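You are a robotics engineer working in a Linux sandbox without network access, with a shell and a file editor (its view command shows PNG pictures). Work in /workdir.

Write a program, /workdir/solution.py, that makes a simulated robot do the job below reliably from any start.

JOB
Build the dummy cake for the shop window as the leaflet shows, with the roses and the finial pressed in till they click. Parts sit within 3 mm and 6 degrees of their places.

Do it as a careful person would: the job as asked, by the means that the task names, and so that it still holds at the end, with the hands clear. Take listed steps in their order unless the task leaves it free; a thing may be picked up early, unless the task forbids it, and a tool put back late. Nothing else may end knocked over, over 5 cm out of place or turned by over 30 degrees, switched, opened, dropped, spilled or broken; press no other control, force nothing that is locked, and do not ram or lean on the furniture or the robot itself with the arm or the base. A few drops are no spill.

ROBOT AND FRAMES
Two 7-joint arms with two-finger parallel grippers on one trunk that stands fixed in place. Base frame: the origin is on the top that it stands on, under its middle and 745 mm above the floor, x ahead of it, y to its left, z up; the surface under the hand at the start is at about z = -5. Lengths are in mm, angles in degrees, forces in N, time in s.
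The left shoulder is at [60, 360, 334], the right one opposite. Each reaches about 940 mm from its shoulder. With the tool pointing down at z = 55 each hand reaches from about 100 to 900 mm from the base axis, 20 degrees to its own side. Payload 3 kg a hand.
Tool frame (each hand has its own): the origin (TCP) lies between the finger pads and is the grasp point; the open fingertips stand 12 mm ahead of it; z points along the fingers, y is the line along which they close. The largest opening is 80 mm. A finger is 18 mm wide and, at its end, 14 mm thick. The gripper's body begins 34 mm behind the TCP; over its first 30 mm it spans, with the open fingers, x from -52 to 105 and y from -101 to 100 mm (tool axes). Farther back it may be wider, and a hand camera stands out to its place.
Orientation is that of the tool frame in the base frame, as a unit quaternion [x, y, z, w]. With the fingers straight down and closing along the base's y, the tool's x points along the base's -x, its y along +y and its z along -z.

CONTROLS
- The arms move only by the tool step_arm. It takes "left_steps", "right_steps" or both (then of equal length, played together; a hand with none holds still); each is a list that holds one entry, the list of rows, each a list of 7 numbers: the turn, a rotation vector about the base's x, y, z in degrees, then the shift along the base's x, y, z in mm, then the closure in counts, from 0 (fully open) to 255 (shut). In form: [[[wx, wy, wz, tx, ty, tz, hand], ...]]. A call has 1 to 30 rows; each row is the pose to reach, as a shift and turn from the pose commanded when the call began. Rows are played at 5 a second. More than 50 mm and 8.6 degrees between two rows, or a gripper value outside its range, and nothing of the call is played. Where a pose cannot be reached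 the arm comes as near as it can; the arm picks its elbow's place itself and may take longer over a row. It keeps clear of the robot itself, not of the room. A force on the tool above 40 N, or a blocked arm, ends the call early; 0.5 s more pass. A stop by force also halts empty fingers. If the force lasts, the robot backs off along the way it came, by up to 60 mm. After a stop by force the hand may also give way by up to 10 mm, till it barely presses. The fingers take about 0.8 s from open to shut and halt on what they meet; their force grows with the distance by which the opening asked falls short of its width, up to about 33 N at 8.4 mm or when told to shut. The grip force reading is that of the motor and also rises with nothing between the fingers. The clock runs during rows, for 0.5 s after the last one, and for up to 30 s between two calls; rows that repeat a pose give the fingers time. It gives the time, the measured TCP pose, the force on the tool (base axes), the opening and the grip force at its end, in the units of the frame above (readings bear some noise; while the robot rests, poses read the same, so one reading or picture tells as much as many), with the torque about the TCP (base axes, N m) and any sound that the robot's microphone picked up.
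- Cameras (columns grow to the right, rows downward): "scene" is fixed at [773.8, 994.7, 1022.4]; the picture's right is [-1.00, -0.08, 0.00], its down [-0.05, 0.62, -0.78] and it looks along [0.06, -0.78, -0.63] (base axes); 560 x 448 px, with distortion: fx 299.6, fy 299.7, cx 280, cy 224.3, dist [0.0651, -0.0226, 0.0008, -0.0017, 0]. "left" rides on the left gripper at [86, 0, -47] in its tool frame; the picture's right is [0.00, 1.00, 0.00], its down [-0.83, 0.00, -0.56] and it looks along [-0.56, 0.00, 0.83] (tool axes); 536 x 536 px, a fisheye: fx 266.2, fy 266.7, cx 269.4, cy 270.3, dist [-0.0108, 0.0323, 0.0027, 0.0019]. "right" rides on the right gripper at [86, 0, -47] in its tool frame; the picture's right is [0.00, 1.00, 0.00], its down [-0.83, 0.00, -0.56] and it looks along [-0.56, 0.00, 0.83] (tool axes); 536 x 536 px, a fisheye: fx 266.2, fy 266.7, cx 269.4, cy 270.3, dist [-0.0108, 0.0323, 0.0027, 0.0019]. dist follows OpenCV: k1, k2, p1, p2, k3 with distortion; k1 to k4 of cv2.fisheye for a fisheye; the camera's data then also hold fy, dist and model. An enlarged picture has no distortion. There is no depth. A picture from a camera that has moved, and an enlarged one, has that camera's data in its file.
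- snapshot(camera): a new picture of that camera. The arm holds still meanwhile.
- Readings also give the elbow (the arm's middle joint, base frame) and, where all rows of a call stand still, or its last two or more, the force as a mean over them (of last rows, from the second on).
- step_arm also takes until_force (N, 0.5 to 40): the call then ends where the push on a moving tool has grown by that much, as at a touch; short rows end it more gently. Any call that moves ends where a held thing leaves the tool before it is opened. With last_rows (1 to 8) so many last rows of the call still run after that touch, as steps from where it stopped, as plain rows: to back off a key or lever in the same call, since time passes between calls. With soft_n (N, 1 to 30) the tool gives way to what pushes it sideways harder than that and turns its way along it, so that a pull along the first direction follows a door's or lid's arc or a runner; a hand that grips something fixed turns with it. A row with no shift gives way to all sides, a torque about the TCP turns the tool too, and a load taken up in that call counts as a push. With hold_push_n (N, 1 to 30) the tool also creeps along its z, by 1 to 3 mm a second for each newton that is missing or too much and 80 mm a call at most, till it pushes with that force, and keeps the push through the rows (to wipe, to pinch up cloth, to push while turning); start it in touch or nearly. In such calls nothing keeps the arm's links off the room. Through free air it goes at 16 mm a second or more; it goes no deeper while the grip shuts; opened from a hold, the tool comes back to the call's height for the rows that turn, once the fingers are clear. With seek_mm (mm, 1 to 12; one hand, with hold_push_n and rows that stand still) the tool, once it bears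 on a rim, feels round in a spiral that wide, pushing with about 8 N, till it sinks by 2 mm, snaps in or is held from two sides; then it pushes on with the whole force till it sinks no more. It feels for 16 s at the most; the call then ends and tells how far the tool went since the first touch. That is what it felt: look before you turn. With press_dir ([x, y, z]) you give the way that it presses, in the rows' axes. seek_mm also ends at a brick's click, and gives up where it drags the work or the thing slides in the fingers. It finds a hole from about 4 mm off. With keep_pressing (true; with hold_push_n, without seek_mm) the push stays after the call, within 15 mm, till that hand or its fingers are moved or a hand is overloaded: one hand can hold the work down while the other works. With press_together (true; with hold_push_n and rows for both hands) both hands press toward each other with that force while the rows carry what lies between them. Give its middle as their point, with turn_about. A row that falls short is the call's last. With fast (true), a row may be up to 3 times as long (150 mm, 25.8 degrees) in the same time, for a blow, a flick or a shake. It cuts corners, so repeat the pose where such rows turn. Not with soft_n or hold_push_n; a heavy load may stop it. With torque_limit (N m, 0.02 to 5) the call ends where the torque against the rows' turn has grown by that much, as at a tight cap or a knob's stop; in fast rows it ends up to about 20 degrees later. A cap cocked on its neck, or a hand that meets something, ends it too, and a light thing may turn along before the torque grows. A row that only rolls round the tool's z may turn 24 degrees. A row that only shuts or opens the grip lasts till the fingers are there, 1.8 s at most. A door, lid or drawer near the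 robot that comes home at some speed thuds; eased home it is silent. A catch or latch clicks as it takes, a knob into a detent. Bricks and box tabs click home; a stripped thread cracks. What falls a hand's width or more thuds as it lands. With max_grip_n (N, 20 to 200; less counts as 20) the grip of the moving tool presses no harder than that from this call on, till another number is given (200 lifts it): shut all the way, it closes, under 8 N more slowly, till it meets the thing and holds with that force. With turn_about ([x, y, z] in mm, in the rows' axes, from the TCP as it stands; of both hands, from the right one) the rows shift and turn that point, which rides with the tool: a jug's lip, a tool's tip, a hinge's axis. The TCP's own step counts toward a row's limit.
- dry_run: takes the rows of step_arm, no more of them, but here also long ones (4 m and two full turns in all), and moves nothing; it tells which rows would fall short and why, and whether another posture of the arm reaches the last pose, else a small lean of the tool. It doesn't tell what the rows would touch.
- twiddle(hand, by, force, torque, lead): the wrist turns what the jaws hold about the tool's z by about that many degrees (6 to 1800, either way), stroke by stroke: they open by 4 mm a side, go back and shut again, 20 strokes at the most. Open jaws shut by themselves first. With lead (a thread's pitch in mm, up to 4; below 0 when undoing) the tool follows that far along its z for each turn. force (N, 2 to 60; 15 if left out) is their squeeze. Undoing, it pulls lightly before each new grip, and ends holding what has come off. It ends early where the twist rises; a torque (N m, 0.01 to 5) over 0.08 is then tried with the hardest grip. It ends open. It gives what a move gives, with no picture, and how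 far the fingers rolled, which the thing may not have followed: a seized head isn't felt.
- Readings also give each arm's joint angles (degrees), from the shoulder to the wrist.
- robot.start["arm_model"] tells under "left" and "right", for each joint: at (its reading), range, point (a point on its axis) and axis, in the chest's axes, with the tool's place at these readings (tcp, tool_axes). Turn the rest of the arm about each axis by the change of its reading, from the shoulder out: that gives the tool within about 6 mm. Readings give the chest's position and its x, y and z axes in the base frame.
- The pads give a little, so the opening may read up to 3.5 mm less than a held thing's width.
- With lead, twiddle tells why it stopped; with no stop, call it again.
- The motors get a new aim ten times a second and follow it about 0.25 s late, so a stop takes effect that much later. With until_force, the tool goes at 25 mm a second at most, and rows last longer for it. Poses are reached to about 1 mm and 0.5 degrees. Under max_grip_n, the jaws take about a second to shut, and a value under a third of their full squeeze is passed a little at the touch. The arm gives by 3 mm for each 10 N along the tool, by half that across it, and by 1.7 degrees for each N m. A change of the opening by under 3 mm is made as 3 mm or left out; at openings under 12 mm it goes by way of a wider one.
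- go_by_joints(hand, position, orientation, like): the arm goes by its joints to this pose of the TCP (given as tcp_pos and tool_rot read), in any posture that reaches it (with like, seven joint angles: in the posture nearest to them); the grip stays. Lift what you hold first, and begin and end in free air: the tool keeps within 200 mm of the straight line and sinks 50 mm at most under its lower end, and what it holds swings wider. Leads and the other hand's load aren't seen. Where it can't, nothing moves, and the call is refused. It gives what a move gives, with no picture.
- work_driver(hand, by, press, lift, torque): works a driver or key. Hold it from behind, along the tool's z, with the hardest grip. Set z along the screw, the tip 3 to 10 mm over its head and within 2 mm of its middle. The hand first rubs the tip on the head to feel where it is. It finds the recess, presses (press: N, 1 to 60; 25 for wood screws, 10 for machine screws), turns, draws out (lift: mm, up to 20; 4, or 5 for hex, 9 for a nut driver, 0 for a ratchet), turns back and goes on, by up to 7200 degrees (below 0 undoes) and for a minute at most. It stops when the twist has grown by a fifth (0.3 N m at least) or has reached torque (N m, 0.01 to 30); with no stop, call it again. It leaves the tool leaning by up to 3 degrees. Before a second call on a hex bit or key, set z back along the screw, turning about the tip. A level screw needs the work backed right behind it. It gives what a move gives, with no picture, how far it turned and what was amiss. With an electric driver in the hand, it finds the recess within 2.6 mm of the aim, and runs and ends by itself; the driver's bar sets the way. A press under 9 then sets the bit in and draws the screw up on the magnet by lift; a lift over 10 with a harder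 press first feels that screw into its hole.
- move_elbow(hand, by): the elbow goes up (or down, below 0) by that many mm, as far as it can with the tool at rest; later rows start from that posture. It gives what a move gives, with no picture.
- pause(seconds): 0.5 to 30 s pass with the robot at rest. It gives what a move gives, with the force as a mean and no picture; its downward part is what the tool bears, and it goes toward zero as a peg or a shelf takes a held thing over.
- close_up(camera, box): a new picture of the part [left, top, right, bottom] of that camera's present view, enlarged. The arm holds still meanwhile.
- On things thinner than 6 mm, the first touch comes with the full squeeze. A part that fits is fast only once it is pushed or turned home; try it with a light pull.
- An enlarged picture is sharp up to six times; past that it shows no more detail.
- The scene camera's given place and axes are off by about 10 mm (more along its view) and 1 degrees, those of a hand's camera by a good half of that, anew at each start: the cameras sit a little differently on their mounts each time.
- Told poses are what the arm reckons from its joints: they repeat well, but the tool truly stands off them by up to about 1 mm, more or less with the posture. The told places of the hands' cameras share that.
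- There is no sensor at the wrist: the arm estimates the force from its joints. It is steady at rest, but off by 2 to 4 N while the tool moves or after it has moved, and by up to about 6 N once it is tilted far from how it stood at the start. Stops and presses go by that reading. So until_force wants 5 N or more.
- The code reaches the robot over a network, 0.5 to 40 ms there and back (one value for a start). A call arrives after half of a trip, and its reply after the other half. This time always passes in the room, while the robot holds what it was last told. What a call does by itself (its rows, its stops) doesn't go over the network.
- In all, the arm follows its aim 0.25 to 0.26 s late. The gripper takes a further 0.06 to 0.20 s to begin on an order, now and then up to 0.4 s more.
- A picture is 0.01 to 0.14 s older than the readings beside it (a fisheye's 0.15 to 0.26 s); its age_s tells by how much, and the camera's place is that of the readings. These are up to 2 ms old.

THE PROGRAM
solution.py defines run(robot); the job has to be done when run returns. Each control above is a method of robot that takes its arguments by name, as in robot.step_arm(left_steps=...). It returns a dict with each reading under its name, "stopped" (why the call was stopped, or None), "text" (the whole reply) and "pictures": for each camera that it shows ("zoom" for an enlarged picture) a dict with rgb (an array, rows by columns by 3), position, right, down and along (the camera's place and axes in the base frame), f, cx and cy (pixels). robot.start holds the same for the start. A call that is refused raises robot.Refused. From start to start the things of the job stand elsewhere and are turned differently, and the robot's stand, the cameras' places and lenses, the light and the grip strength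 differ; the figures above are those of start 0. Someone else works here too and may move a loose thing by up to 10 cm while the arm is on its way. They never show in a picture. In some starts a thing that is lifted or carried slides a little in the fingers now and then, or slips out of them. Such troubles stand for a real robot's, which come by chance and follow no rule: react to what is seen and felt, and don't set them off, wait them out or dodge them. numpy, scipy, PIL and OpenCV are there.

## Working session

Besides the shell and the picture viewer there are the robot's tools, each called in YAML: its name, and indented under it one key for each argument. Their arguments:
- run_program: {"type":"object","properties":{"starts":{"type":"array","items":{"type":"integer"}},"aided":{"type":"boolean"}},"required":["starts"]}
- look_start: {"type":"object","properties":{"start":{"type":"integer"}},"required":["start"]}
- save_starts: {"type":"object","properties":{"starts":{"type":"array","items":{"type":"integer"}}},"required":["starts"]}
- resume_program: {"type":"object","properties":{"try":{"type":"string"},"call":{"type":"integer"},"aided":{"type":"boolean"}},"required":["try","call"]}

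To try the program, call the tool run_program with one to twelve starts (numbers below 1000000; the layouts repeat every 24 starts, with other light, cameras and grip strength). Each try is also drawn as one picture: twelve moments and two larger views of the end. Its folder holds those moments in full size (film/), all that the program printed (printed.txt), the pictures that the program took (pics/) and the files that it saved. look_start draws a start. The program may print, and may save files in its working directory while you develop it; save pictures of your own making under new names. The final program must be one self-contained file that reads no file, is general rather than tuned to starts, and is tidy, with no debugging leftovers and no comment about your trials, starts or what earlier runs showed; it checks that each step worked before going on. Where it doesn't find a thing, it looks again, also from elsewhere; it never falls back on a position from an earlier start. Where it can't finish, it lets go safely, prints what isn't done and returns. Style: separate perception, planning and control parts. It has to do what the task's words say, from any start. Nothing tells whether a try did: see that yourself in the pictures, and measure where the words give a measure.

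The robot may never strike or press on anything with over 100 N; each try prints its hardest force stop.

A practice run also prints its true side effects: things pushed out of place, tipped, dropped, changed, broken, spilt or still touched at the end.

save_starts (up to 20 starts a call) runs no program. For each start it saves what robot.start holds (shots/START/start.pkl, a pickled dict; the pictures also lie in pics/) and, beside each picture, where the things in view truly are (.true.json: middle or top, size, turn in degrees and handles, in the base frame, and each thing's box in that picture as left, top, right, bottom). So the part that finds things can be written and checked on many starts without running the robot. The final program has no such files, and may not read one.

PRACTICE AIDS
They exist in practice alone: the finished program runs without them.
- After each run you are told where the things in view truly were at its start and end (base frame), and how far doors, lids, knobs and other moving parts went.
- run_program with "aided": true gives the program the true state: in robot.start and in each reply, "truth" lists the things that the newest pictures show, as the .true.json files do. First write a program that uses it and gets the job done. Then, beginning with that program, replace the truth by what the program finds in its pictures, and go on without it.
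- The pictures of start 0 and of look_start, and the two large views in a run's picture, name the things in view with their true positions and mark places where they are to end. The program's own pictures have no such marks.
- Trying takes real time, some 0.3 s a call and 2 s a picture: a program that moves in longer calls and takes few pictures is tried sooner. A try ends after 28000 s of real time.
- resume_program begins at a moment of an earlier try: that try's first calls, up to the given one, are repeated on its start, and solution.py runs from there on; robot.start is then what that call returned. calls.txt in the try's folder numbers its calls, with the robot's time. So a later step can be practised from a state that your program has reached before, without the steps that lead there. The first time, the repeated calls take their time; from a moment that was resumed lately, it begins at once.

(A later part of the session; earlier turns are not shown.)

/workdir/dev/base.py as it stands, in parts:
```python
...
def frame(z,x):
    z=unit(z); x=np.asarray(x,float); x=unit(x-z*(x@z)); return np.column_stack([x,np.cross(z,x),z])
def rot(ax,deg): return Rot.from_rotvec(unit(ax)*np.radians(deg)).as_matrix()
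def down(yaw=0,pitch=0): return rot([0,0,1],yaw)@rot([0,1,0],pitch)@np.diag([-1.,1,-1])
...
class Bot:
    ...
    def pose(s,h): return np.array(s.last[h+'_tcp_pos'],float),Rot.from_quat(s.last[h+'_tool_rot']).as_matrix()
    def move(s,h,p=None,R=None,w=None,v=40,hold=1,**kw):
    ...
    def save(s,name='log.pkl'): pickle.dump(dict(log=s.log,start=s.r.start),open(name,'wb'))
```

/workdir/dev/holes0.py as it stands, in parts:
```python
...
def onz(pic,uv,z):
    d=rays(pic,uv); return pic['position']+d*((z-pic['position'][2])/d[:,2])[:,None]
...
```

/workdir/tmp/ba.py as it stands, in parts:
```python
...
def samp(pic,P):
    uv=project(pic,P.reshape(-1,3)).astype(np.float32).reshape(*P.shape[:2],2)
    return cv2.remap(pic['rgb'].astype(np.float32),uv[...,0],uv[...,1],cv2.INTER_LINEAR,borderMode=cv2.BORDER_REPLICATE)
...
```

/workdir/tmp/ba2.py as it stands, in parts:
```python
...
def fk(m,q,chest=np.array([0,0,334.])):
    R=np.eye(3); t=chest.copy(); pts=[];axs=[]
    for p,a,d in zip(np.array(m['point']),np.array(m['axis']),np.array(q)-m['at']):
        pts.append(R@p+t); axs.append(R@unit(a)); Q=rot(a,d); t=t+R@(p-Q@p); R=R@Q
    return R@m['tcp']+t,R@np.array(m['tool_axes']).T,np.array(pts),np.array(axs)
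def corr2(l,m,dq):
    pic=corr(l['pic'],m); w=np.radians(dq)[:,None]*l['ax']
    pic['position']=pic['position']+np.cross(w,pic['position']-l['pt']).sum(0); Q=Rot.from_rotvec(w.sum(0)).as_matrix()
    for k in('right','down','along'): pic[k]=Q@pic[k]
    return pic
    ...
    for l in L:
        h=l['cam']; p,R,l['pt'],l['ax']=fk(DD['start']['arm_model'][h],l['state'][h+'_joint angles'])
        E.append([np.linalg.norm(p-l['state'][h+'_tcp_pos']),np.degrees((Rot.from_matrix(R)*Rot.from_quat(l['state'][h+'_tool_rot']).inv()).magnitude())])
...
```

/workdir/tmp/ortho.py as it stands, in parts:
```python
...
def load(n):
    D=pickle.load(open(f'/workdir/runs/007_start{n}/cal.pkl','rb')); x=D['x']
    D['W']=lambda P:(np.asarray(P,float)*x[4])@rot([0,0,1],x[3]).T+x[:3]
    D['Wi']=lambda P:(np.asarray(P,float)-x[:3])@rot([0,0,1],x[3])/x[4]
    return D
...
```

View /workdir/tmp/a.png

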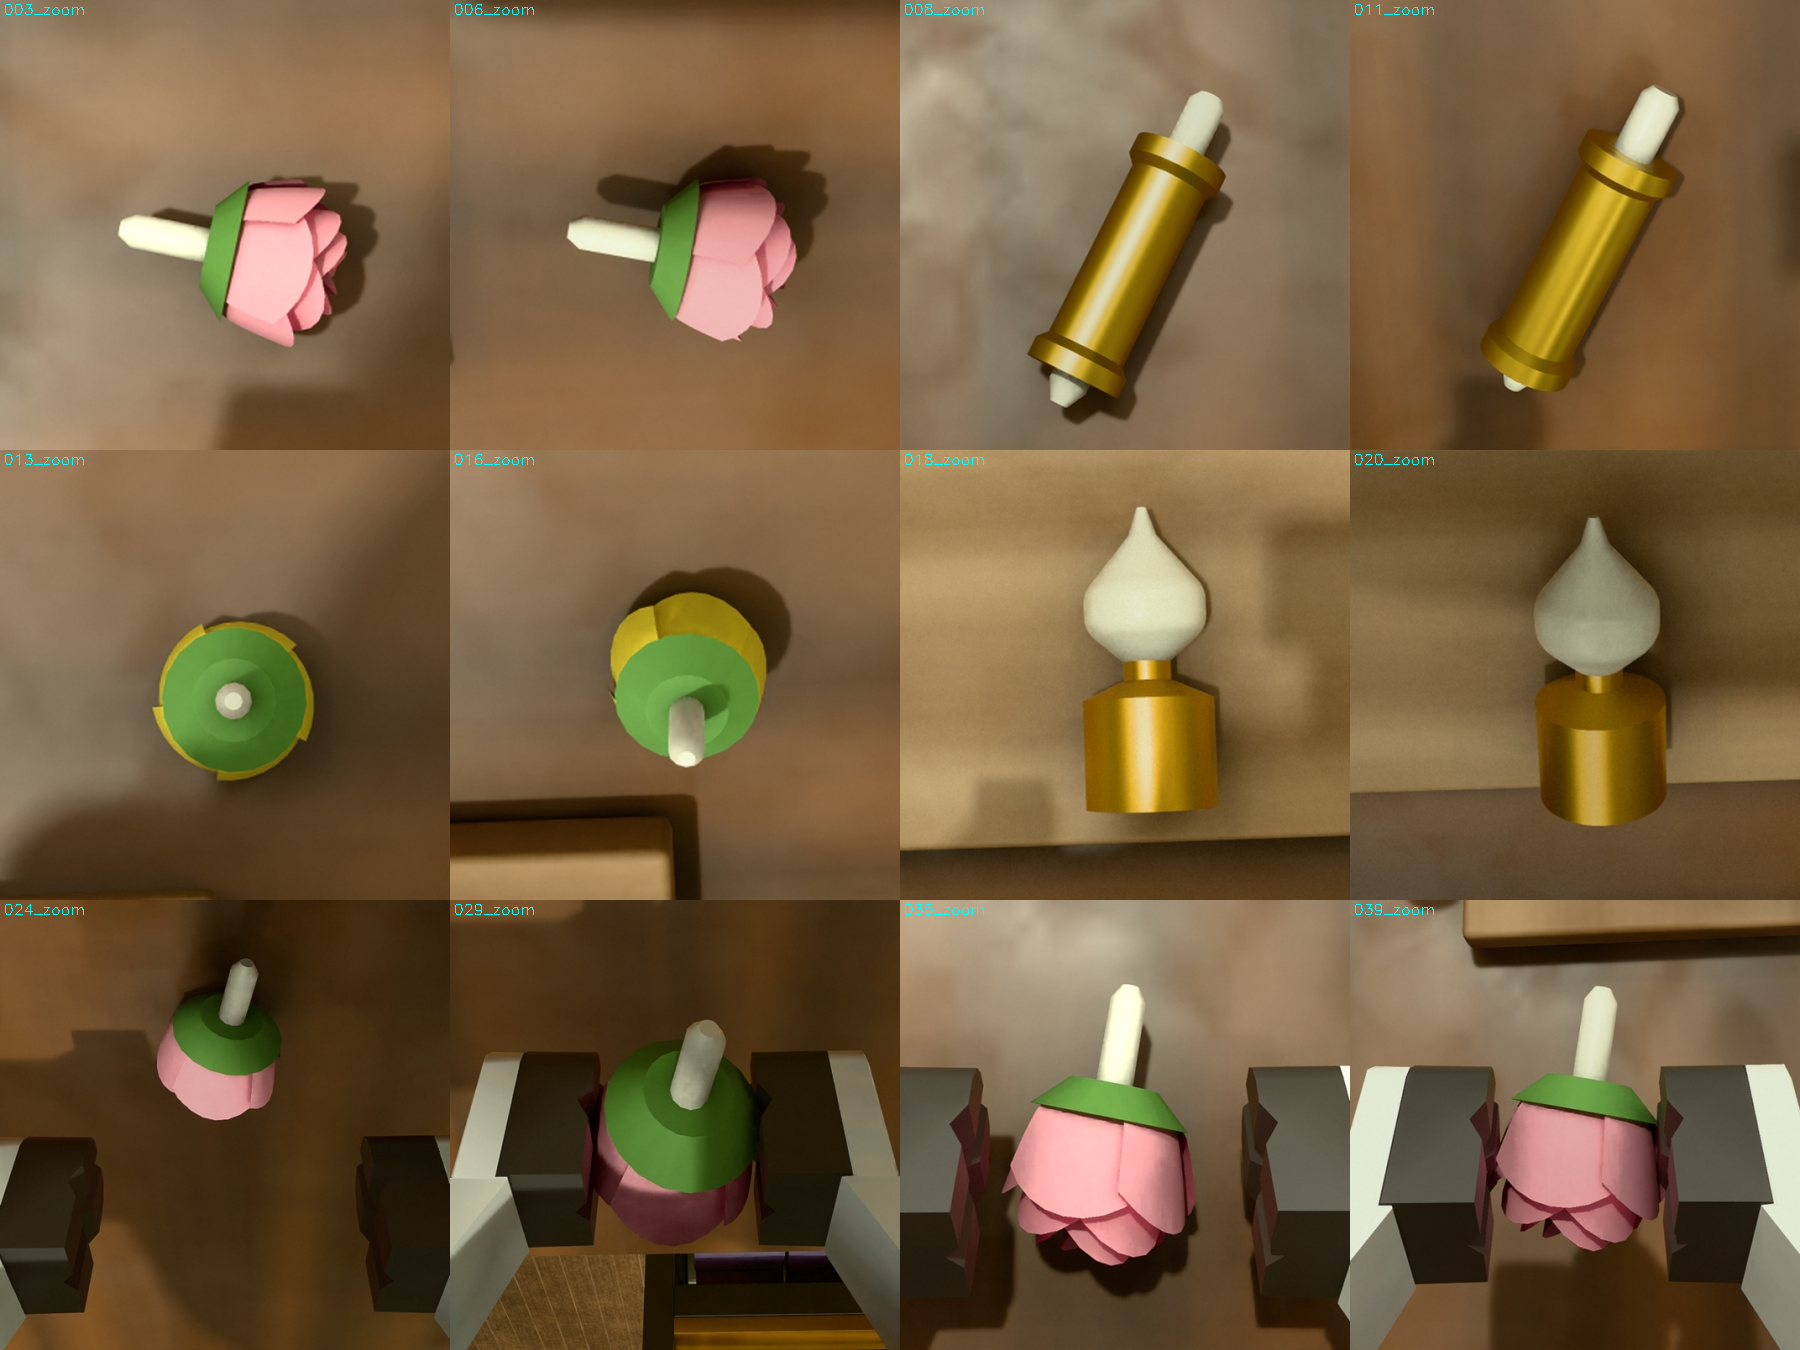

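```bash
cd /workdir; cat > dev/e5.py <<'E'
def run(robot):
    b=Bot(robot)
    so=sys.stdout; sys.stdout=open('out.txt','w')
    h='right'; P=np.array([430,-480.])
    b.move(h,[*P,200],down(0),w=4,hold=4)
    res=[]
    def probe(R,tag):
        g=-R[2]
        pts=np.array([[x,y,-34] for x in(-52,105) for y in(-101,101)]+[[0,0,16]])
        z=(pts@g).max()+8
        b.move(h,[*P,max(z,b.cmd[h][0][2])+30],hold=0); b.move(h,[*P,z+30],R,hold=0); b.move(h,[*P,z],hold=0)
        r=b.move(h,[*P,0],v=5,until_force=6)
        p,Rm=b.pose(h); res.append([*(-Rm[2]),p[2]+5.2]); print(tag,np.round(res[-1],2),r['right_ft_force'][2],file=so)
    probe(down(0),(0,0))
    for tilt,sg in((28,1),(45,-1),(62,1)):
        for a in list(range(-180,91,30))[::sg]:
            R=down(0,tilt)@rot([0,0,1],-a)
            probe(R,(tilt,a))
    b.move(h,[*P,200])
    np.save('res.npy',res); sys.stdout.close(); sys.stdout=so
E
cat dev/base.py dev/holes0.py dev/e5.py > solution.py
```

```text
(no output)
```

run_program:
  starts: [0]

```text
start 0: the program ran to its end; ended at 167 s after 126 calls; force stops 1, the hardest at 40 N; side effects: none; picture: runs/009_start0/film.png
truly, at the start (base frame, mm): middle cake tier middle [554.0, -198.0, 48.0], turned 113.0 degrees; top cake tier middle [718.0, -365.0, 42.0], turned -43.0 degrees; cake pillar middle [737.0, 259.0, 29.0], turned 84.0 degrees; cake pillar middle [490.0, 253.0, 45.0], turned 93.0 degrees; cake pillar middle [379.0, 445.0, 5.0], turned 72.0 degrees; cake pillar middle [725.0, 158.0, 17.0], turned -77.0 degrees; cake pillar middle [502.0, 468.0, 5.0], turned 109.0 degrees; cake pillar middle [749.0, 386.0, 5.0], turned 20.0 degrees; pink sugar rose middle [704.0, 249.0, 20.0], turned -44.0 degrees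; pink sugar rose middle [774.0, 401.0, 4.0], turned 108.0 degrees; pink sugar rose middle [652.0, 262.0, 28.0], turned 3.0 degrees; pink sugar rose middle [445.0, 236.0, 20.0], turned -163.0 degrees; pink sugar rose middle [704.0, 362.0, 18.0], turned -162.0 degrees; pink sugar rose middle [569.0, 494.0, 6.0], turned -120.0 degrees; yellow sugar rose middle [706.0, 313.0, 20.0], turned -43.0 degrees; yellow sugar rose middle [369.0, 307.0, 6.0], turned 5.0 degrees
truly, at the end (base frame, mm): middle cake tier middle [554.0, -198.0, 48.0], turned 113.0 degrees; top cake tier middle [718.0, -365.0, 42.0], turned -43.0 degrees; cake pillar middle [737.0, 259.0, 29.0], turned 84.0 degrees; cake pillar middle [490.0, 253.0, 45.0], turned 93.0 degrees; cake pillar middle [379.0, 445.0, 5.0], turned 72.0 degrees; cake pillar middle [725.0, 158.0, 17.0], turned -77.0 degrees; cake pillar middle [502.0, 468.0, 5.0], turned 109.0 degrees; cake pillar middle [749.0, 386.0, 5.0], turned 20.0 degrees; pink sugar rose middle [704.0, 249.0, 20.0], turned -44.0 degrees; pink sugar rose middle [774.0, 401.0, 4.0], turned 108.0 degrees; pink sugar rose middle [652.0, 262.0, 28.0], turned 3.0 degrees; pink sugar rose middle [445.0, 236.0, 20.0], turned -163.0 degrees; pink sugar rose middle [704.0, 362.0, 18.0], turned -162.0 degrees; pink sugar rose middle [569.0, 494.0, 6.0], turned -120.0 degrees; yellow sugar rose middle [706.0, 313.0, 20.0], turned -43.0 degrees; yellow sugar rose middle [369.0, 307.0, 6.0], turned 5.0 degrees
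(0, 0) [ 0.  -0.   1.  12.4] 0.9
(28, -180) [ 0.47  0.    0.88 15.  ] 4.3
(28, -150) [ 0.41  0.23  0.88 18.2 ] 2.3
(28, -120) [ 0.23  0.41  0.88 19.8 ] 4.4
(28, -90) [ 0.2   0.43  0.88 19.8 ] 3.7
(28, -60) [ 0.21  0.42  0.88 20.5 ] 2.1
(28, -30) [ 0.21  0.43  0.88 24.2 ] 1.4
(28, 0) [ 0.21  0.43  0.88 28.5 ] 2.4
(28, 30) [ 0.21  0.43  0.88 28.5 ] 2.1
(28, 60) [ 0.22  0.43  0.88 19.9 ] 3.0
(28, 90) [ 0.   -0.47  0.88 18.9 ] 3.0
(45, 90) [-0.   -0.7   0.71 41.1 ] 2.1
(45, 60) [-0.35 -0.62  0.71 37.1 ] 3.3
(45, 30) [-0.61 -0.36  0.71 20.1 ] 4.4
(45, 0) [-0.71  0.    0.71 14.8 ] 1.4
(45, -30) [-0.61  0.35  0.71 19.9 ] 4.3
(45, -60) [-0.36  0.61  0.71 36.8 ] 3.4
(45, -90) [ 0.    0.71  0.7  41.8 ] 2.2
(45, -120) [ 0.36  0.61  0.71 36.2 ] 3.4
(45, -150) [ 0.61  0.36  0.71 27.7 ] 1.8
(45, -180) [6.90e-01 4.00e-02 7.20e-01 9.18e+01] 1.9
(62, -180) [7.500e-01 5.000e-02 6.600e-01 1.089e+02] 2.6
(62, -150) [ 0.76  0.44  0.47 56.2 ] 1.2
(62, -120) [ 0.44  0.76  0.47 62.  ] 1.5
(62, -90) [-0.    0.89  0.46 69.4 ] 1.1
(62, -60) [-0.44  0.76  0.47 62.  ] 2.0
(62, -30) [-0.76  0.44  0.47 35.6 ] 2.2
(62, 0) [-0.88  0.    0.47 24.8 ] 1.6
(62, 30) [-0.77 -0.44  0.47 36.2 ] 1.0
(62, 60) [-0.44 -0.77  0.47 62.5 ] 1.6
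(62, 90) [-0.   -0.88  0.47 68.3 ] 2.0
```

```bash
cd /workdir; grep reach runs/009*/out.txt | cut -c1-250 | head -5
```

```text
30.9 right -> [ 430.  -480.    55.4] [429.7, -477.5, 55.8] F [-1.3, 1.1, 2.2] w 4.3 0.1 None ['right hand out of reach, approached as far as the arm can: row 2 (row 2: joint 2, 7 at its end (1 is at the shoulder); short by 2.0 mm and 9.0 degrees)'] 0
31.6 right -> [ 430.  -480.    25.4] [429.9, -478.0, 35.8] F [-0.5, 0.5, 1.1] w 4.3 0.1 None ['right hand out of reach, approached as far as the arm can: row 1 (row 1: joint 2, 7 at its end (1 is at the shoulder); short by 11.0 mm and 1.0 degrees)'] 
33.5 right -> [ 430. -480.    0.] [429.9, -477.3, 14.6] F [0.5, 0.5, 3.7] w 4.3 0.1 stopped in row 7 (right hand): the force on the tool changed by as much as was asked; the commanded pose now lies on the row's line, as far along as the tool got ['ri
35.1 right -> [ 430.  -480.    61.3] [429.6, -478.2, 61.2] F [1.6, 1.1, 0.7] w 4.3 0.1 None ['right hand out of reach, approached as far as the arm can: row 1 (row 1: joint 2, 7 at its end (1 is at the shoulder); short by 1.0 mm and 7.0 degrees)'] 0.
35.8 right -> [ 430.  -480.    31.3] [429.5, -477.3, 41.3] F [1.0, 0.7, 1.9] w 4.3 0.1 None ['right hand out of reach, approached as far as the arm can: row 1 (row 1: joint 2, 7 at its end (1 is at the shoulder); short by 11.0 mm and 1.0 degrees)'] 0
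```

```bash
cd /workdir
grep -n "40 N\|force on the tool was\|blocked" runs/009_start0/out.txt | cut -c1-400 | head -3; grep -v "as was asked" runs/009_start0/out.txt | grep stopped | cut -c1-500 | head -3; cat > tmp/k1.py <<'E'
exec(open('/workdir/tmp/ba2.py').read().split("\nif __name__")[0])
for f in ['/workdir/runs/007_start19/log.pkl','/workdir/runs/008_start1/log.pkl','/workdir/runs/005_start1/log.pkl']:
    D=pickle.load(open(f,'rb')); last=None
    for l in D['log']:
        h=l['cam']; q=l['state'][h+'_joint angles']
        if q!=last: print(h[0],np.round(l['state'][h+'_tcp_pos']).astype(int),Rot.from_quat(l['state'][h+'_tool_rot']).as_matrix()[:,2].round(1),np.round(q).astype(int),np.round(l['state'][h+'_elbow']).astype(int))
        last=q
E
python3 tmp/k1.py
```

```text
73:93.5 right -> [ 430. -480.    0.] [429.4, -479.7, 36.6] F [-1.1, 1.8, 2.2] w 4.3 0.0 stopped in row 6 (right hand): the force on the tool passed its limit at 40 N (the readings are from after the stop); the commanded pose is now the measured one ['stops so far: 1, the hardest at 40 N', 'stopped in row 6 (right hand): the force on the tool passed its limit at 40 N (the readings are from after th
74:94.4 right -> [ 430.  -480.   112.9] [429.8, -480.0, 113.3] F [0.8, -0.5, 1.0] w 4.3 0.0 None ['stops so far: 1, the hardest at 40 N'] 0.6s
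75:95.8 right -> [ 430.  -480.   112.9] [430.0, -480.2, 112.8] F [-0.4, 1.3, 2.7] w 4.3 0.1 None ['stops so far: 1, the hardest at 40 N'] 0.9s
93.5 right -> [ 430. -480.    0.] [429.4, -479.7, 36.6] F [-1.1, 1.8, 2.2] w 4.3 0.0 stopped in row 6 (right hand): the force on the tool passed its limit at 40 N (the readings are from after the stop); the commanded pose is now the measured one ['stops so far: 1, the hardest at 40 N', 'stopped in row 6 (right hand): the force on the tool passed its limit at 40 N (the readings are from after the stop); the commanded pose is now the measured one'] 1.1s
108.6 right -> [ 430.  -480.    88.2] [429.9, -479.8, 90.2] F [0.5, 1.2, 2.4] w 4.3 0.0 stopped in row 4 (right hand): the arm was blocked (upper arm on something outside); the commanded pose is now the measured one ['the right upper arm leant on something, up to 29 N', 'stops so far: 2, the hardest at 40 N', 'stopped in row 4 (right hand): the arm was blocked (upper arm on something outside); the commanded pose is now the measured one'] 1.1s
109.4 right -> [ 430.  -480.    58.2] [432.5, -477.3, 87.3] F [2.1, 1.2, 2.4] w 4.3 0.0 stopped in row 1 (right hand): the arm was blocked (upper arm on something outside); the commanded pose is now the measured one ['the right upper arm leant on something, up to 41 N', 'hardest press of base, trunk or arm so far: 39 N', 'stops so far: 3, the hardest at 40 N', 'stopped in row 1 (right hand): the arm was blocked (upper arm on something outside); the commanded pose is now the measured one'] 0.9s
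r [ 600 -140  380] [-0.3  0.  -0.9] [13 18  8 86  5 95 21] [ 226 -310  611]
r [ 662 -177  334] [-0.3 -0.  -1. ] [11 24  6 83  2 88 16] [ 259 -313  589]
r [ 608 -173  282] [ 0. -0. -1.] [  6   8  14 116  -2  56 -49] [ 182 -328  635]
r [ 601 -230  276] [-0.   0.3 -1. ] [  -4    4   15  123   18   51 -161] [ 164 -347  643]
r [ 554 -244  265] [ 0.3  0.3 -0.9] [ -5  -8  16 143  38  30 -56] [  97 -340  658]
r [ 643 -182  279] [-0.2  0.  -1. ] [ -1  20  20 100  -4  71  90] [ 240 -336  605]
r [ 628 -177  226] [-0. -0. -1.] [-10  17  29 115 -11  51  26] [ 227 -348  614]
r [ 600 -140  380] [-0.3  0.  -0.9] [-7 20 32 86 -2 95 26] [ 236 -337  608]
r [ 600 -430  380] [-0.3  0.  -0.9] [-24  11  19  95  -5  94  -4] [ 197 -391  629]
r [ 585 -277  330] [-0.6  0.  -0.8] [-15  26  28  84  -3 111  14] [ 269 -376  584]
r [ 545 -507  300] [-0.5  0.4 -0.8] [-33  20  13  97   9 102  19] [ 222 -444  605]
l [638 -62 349] [-0.3 -0.  -1. ] [ 30  56   9  28   3 110  37] [319 194 444]
l [ 607 -182  283] [ 0.  0. -1.] [ 36  49  17  54 -13  79 -21] [281 171 483]
l [ 601 -124  277] [ 0.  -0.3 -1. ] [   9   35   39   88  -12   53 -113] [284 273 555]
l [ 554 -110  266] [ 0.3 -0.3 -0.9] [ 29  18  15 114  -1  24   5] [202 257 609]
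l [ 630 -164  277] [-0.1  0.  -1. ] [43 61 -2 30  5 93 97] [295 148 414]
l [ 628 -178  225] [-0.  0. -1.] [39 54  8 51 -7 75 46] [288 159 453]
l [600 140 380] [-0.3  0.  -0.9] [14 18  6 86  5 96 21] [225 308 611]
l [600 430 380] [-0.3  0.  -0.9] [-2 11 -5 95 -2 94 -7] [200 372 629]
l [405 272 250] [-0.1 -0.6 -0.8] [  0 -21  -2 156  44  63  51] [ 25 363 659]
l [674 354 150] [-0.6  0.  -0.8] [ 1 46  0 75  0 94  0] [344 357 495]
l [599 354 153] [-0.1  0.  -1. ] [  1  16   0 126   0  44   0] [225 358 616]
l [329 254 139] [-0.  -0.7 -0.7] [  2 -15   2 172  71  48  32] [ 56 357 661]
l [329 181 155] [-0.  -0.3 -1. ] [  9 -21  29 171  52  29  81] [  7 327 655]
l [396 309 155] [-0.6 -0.  -0.8] [ -3   3  10 143   4  68   5] [156 351 646]
l [322 309 158] [-0.1 -0.  -1. ] [-27 -38  50 174  43  47 -18] [-49 233 615]
r [ 689 -287  165] [-0.6 -0.  -0.8] [ 5 49  1 67  2 98  6] [ 351 -332  479]
r [ 614 -287  169] [-0.1  0.  -1. ] [  7  17   0 121   1  47   7] [ 229 -339  612]
l [630 361  40] [ 0. -0. -1.] [-131  -48  132  117   56   41   54] [285 197 506]
l [630 361  60] [ 0. -0. -1.] [-130  -46  130  118   54   43   55] [277 198 517]
l [631 362  18] [ 0.  -0.9 -0.5] [-154  -63  132  102   94  100   24] [363 282 427]
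l [630 362  80] [ 0.  -0.9 -0.5] [-149  -59  124  106   93  105   27] [348 268 456]
l [520 331 330] [ 0.  -0.8 -0.6] [  18   -9  -30  134   46   74 -124] [ 91 393 657]
l [520 330 330] [ 0.  -0.8 -0.6] [  18   -9  -30  134   46   74 -123] [ 91 393 657]
r [ 506 -303  200] [ 0. -0. -1.] [ -1  -5   8 146   1  38   7] [ 116 -349  656]
r [ 505 -303   75] [ 0. -0. -1.] [  0  15   7 147  -5  19  11] [ 220 -351  619]
r [ 505 -303   75] [ 0.  0. -1.] [  0  15   7 147  -5  19  11] [ 220 -351  619]
l [520 330 330] [ 0.  -0.8 -0.6] [  18   -9  -30  134   46   74 -123] [ 91 393 657]
r [ 679 -424   68] [ 0.  0. -1.] [ -7  35   1 111  -1  34  -5] [ 307 -389  545]
l [520 330 330] [ 0.  -0.8 -0.6] [  18   -9  -30  134   46   74 -123] [ 91 393 657]
```

```bash
cd /workdir; mkdir -p src; cat > src/a_geometry.py <<'E'
"""Builds the three-tier window cake in the order of its leaflet.

Lengths are in mm and angles in degrees. A pose is a 4 x 4 matrix. The sections are:
geometry, the kit's shapes, perception, planning and control.
"""
from dataclasses import dataclass, field, replace
from itertools import product

import cv2
import numpy as np
from scipy.optimize import least_squares
from scipy.spatial.transform import Rotation

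# ======================================================================================
# Geometry
# ======================================================================================

X, Y, Z = np.eye(3)


def norm(v):
    return np.sqrt(np.square(v).sum(-1))


def unit(v):
    v = np.asarray(v, float)
    return v / np.maximum(norm(v), 1e-9)[..., None]


def turn(axis, degrees):
    """Rotation matrix about an axis; a stack of them for an array of angles."""
    vectors = np.radians(np.asarray(degrees, float))[..., None] * unit(axis)
    return Rotation.from_rotvec(vectors.reshape(-1, 3)).as_matrix().reshape(*vectors.shape, 3)


def turn_vector(matrix):
    return Rotation.from_matrix(matrix).as_rotvec(degrees=True)


def turn_matrix(vector):
    return Rotation.from_rotvec(vector, degrees=True).as_matrix()


def angle_between(a, b):
    return np.degrees(np.arccos(np.clip((unit(a) * unit(b)).sum(-1), -1, 1)))


def swing(a, b):
    """The smallest rotation that takes direction a to direction b."""
    axis = np.cross(a, b)
    return turn(axis if norm(axis) > 1e-6 else frame_along(a)[:, 0], angle_between(a, b))


def frame_along(z, x=(0.8, 0.53, 0.28)):
    """Axes (as columns) with the given z, and x as near to the given one as can be."""
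    z = unit(z)
    y = unit(np.cross(z, x))
    return np.stack([np.cross(y, z), y, np.broadcast_to(z, y.shape)], -1)


def pose(rotation=np.eye(3), position=(0, 0, 0)):
    rotation, position = np.asarray(rotation), np.asarray(position)
    out = np.zeros((*np.broadcast_shapes(rotation.shape[:-2], position.shape[:-1]), 4, 4))
    out[..., :3, :3], out[..., :3, 3], out[..., 3, 3] = rotation, position, 1
    return out


def inverse(frame):
    back = np.swapaxes(frame[..., :3, :3], -1, -2)
    return pose(back, -(back @ frame[..., :3, 3:])[..., 0])


def shifted(frame, shift):
    return pose(frame[..., :3, :3], frame[..., :3, 3] + shift)


def carry(frame, points):
    """Points given in a frame, in its parent's axes; a stack of frames gives a stack."""
    origin = frame[:3, 3] if frame.ndim == 2 else frame[..., None, :3, 3]
    return np.asarray(points) @ np.swapaxes(frame[..., :3, :3], -1, -2) + origin


def ring(radius, degrees, height=0.0):
    a = np.radians(np.asarray(degrees, float))
    return np.stack(np.broadcast_arrays(radius * np.cos(a), radius * np.sin(a), height), -1)


def heading(v):
    return np.degrees(np.arctan2(v[..., 1], v[..., 0]))


def grid(*axes):
    return np.stack(np.meshgrid(*axes, indexing="ij"), -1).reshape(-1, len(axes)).astype(float)


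def tool_down(yaw=0.0, pitch=0.0):
    """Fingers down, camera toward the robot; pitch raises the camera's side."""
    return turn(Z, yaw) @ turn(Y, pitch) @ np.diag([-1.0, 1.0, -1.0])


E
cat > tmp/prof.py <<'E'
exec(open('/workdir/tmp/ba2.py').read().split("\nif __name__")[0])
x=pickle.load(open('/workdir/runs/007_start1/cal.pkl','rb'))['x']; s=x[4]
D=pickle.load(open('/workdir/runs/008_start1/log.pkl','rb')); L=D['log']
for l in L:
    h=l['cam']; p,R,l['pt'],l['ax']=fk(D['start']['arm_model'][h],l['state'][h+'_joint angles'])
    y=x[5:18] if h=='right' else x[18:]; l['cor']=corr2(l,y[:6],y[6:])
k=536/450; out=[]
for i,a,b,z,n in((0,(118,231),(345,270),7.2,36),(2,(1210-900,93),(1063-900,405),6.1,72),(6,(1151-900,808-450),(1141-900,506-450),22.3,66)):
    pic=L[i]['cor']; A_,B_=onz(pic,np.array([a,b])*k,z); u=unit(B_-A_); e=unit(np.cross(u,pic['position']-A_))
    print(A_,B_,u,np.linalg.norm(B_-A_)/s,np.degrees(np.arccos(unit(pic['position']-(A_+B_)/2)@u)))
    Rr,Zz=np.meshgrid(np.arange(-15,15,1/16),np.arange(-3,72,1/16),indexing='ij')
    im=samp(pic,A_+s*(Zz[...,None]*u+Rr[...,None]*e)).astype(np.uint8)
    for zz in range(0,72,2):
        for r in range(-14,15,2): cv2.circle(im,((zz+3)*16,(r+15)*16),1+(zz%10==0 and r%10==0),(0,255,255),-1)
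        if zz%4==0: cv2.putText(im,str(zz),((zz+3)*16-8,12),0,.4,(0,255,255))
    out.append(im)
cv2.imwrite('/workdir/tmp/a.png',np.vstack(out)[...,::-1])
E
python3 tmp/prof.py
```

```text
[626.73 338.63   7.2 ] [632.22 369.13   7.2 ] [0.18 0.98 0.  ] 32.794423172868854 89.50412321599372
[314.37 156.12   6.1 ] [342.38 215.07   6.1 ] [0.43 0.9  0.  ] 69.06723948912895 81.66829177746074
[ 668.37 -287.4    22.3 ] [ 609.17 -289.34   22.3 ] [-1.   -0.03  0.  ] 62.67713590233608 90.3122702671659
```

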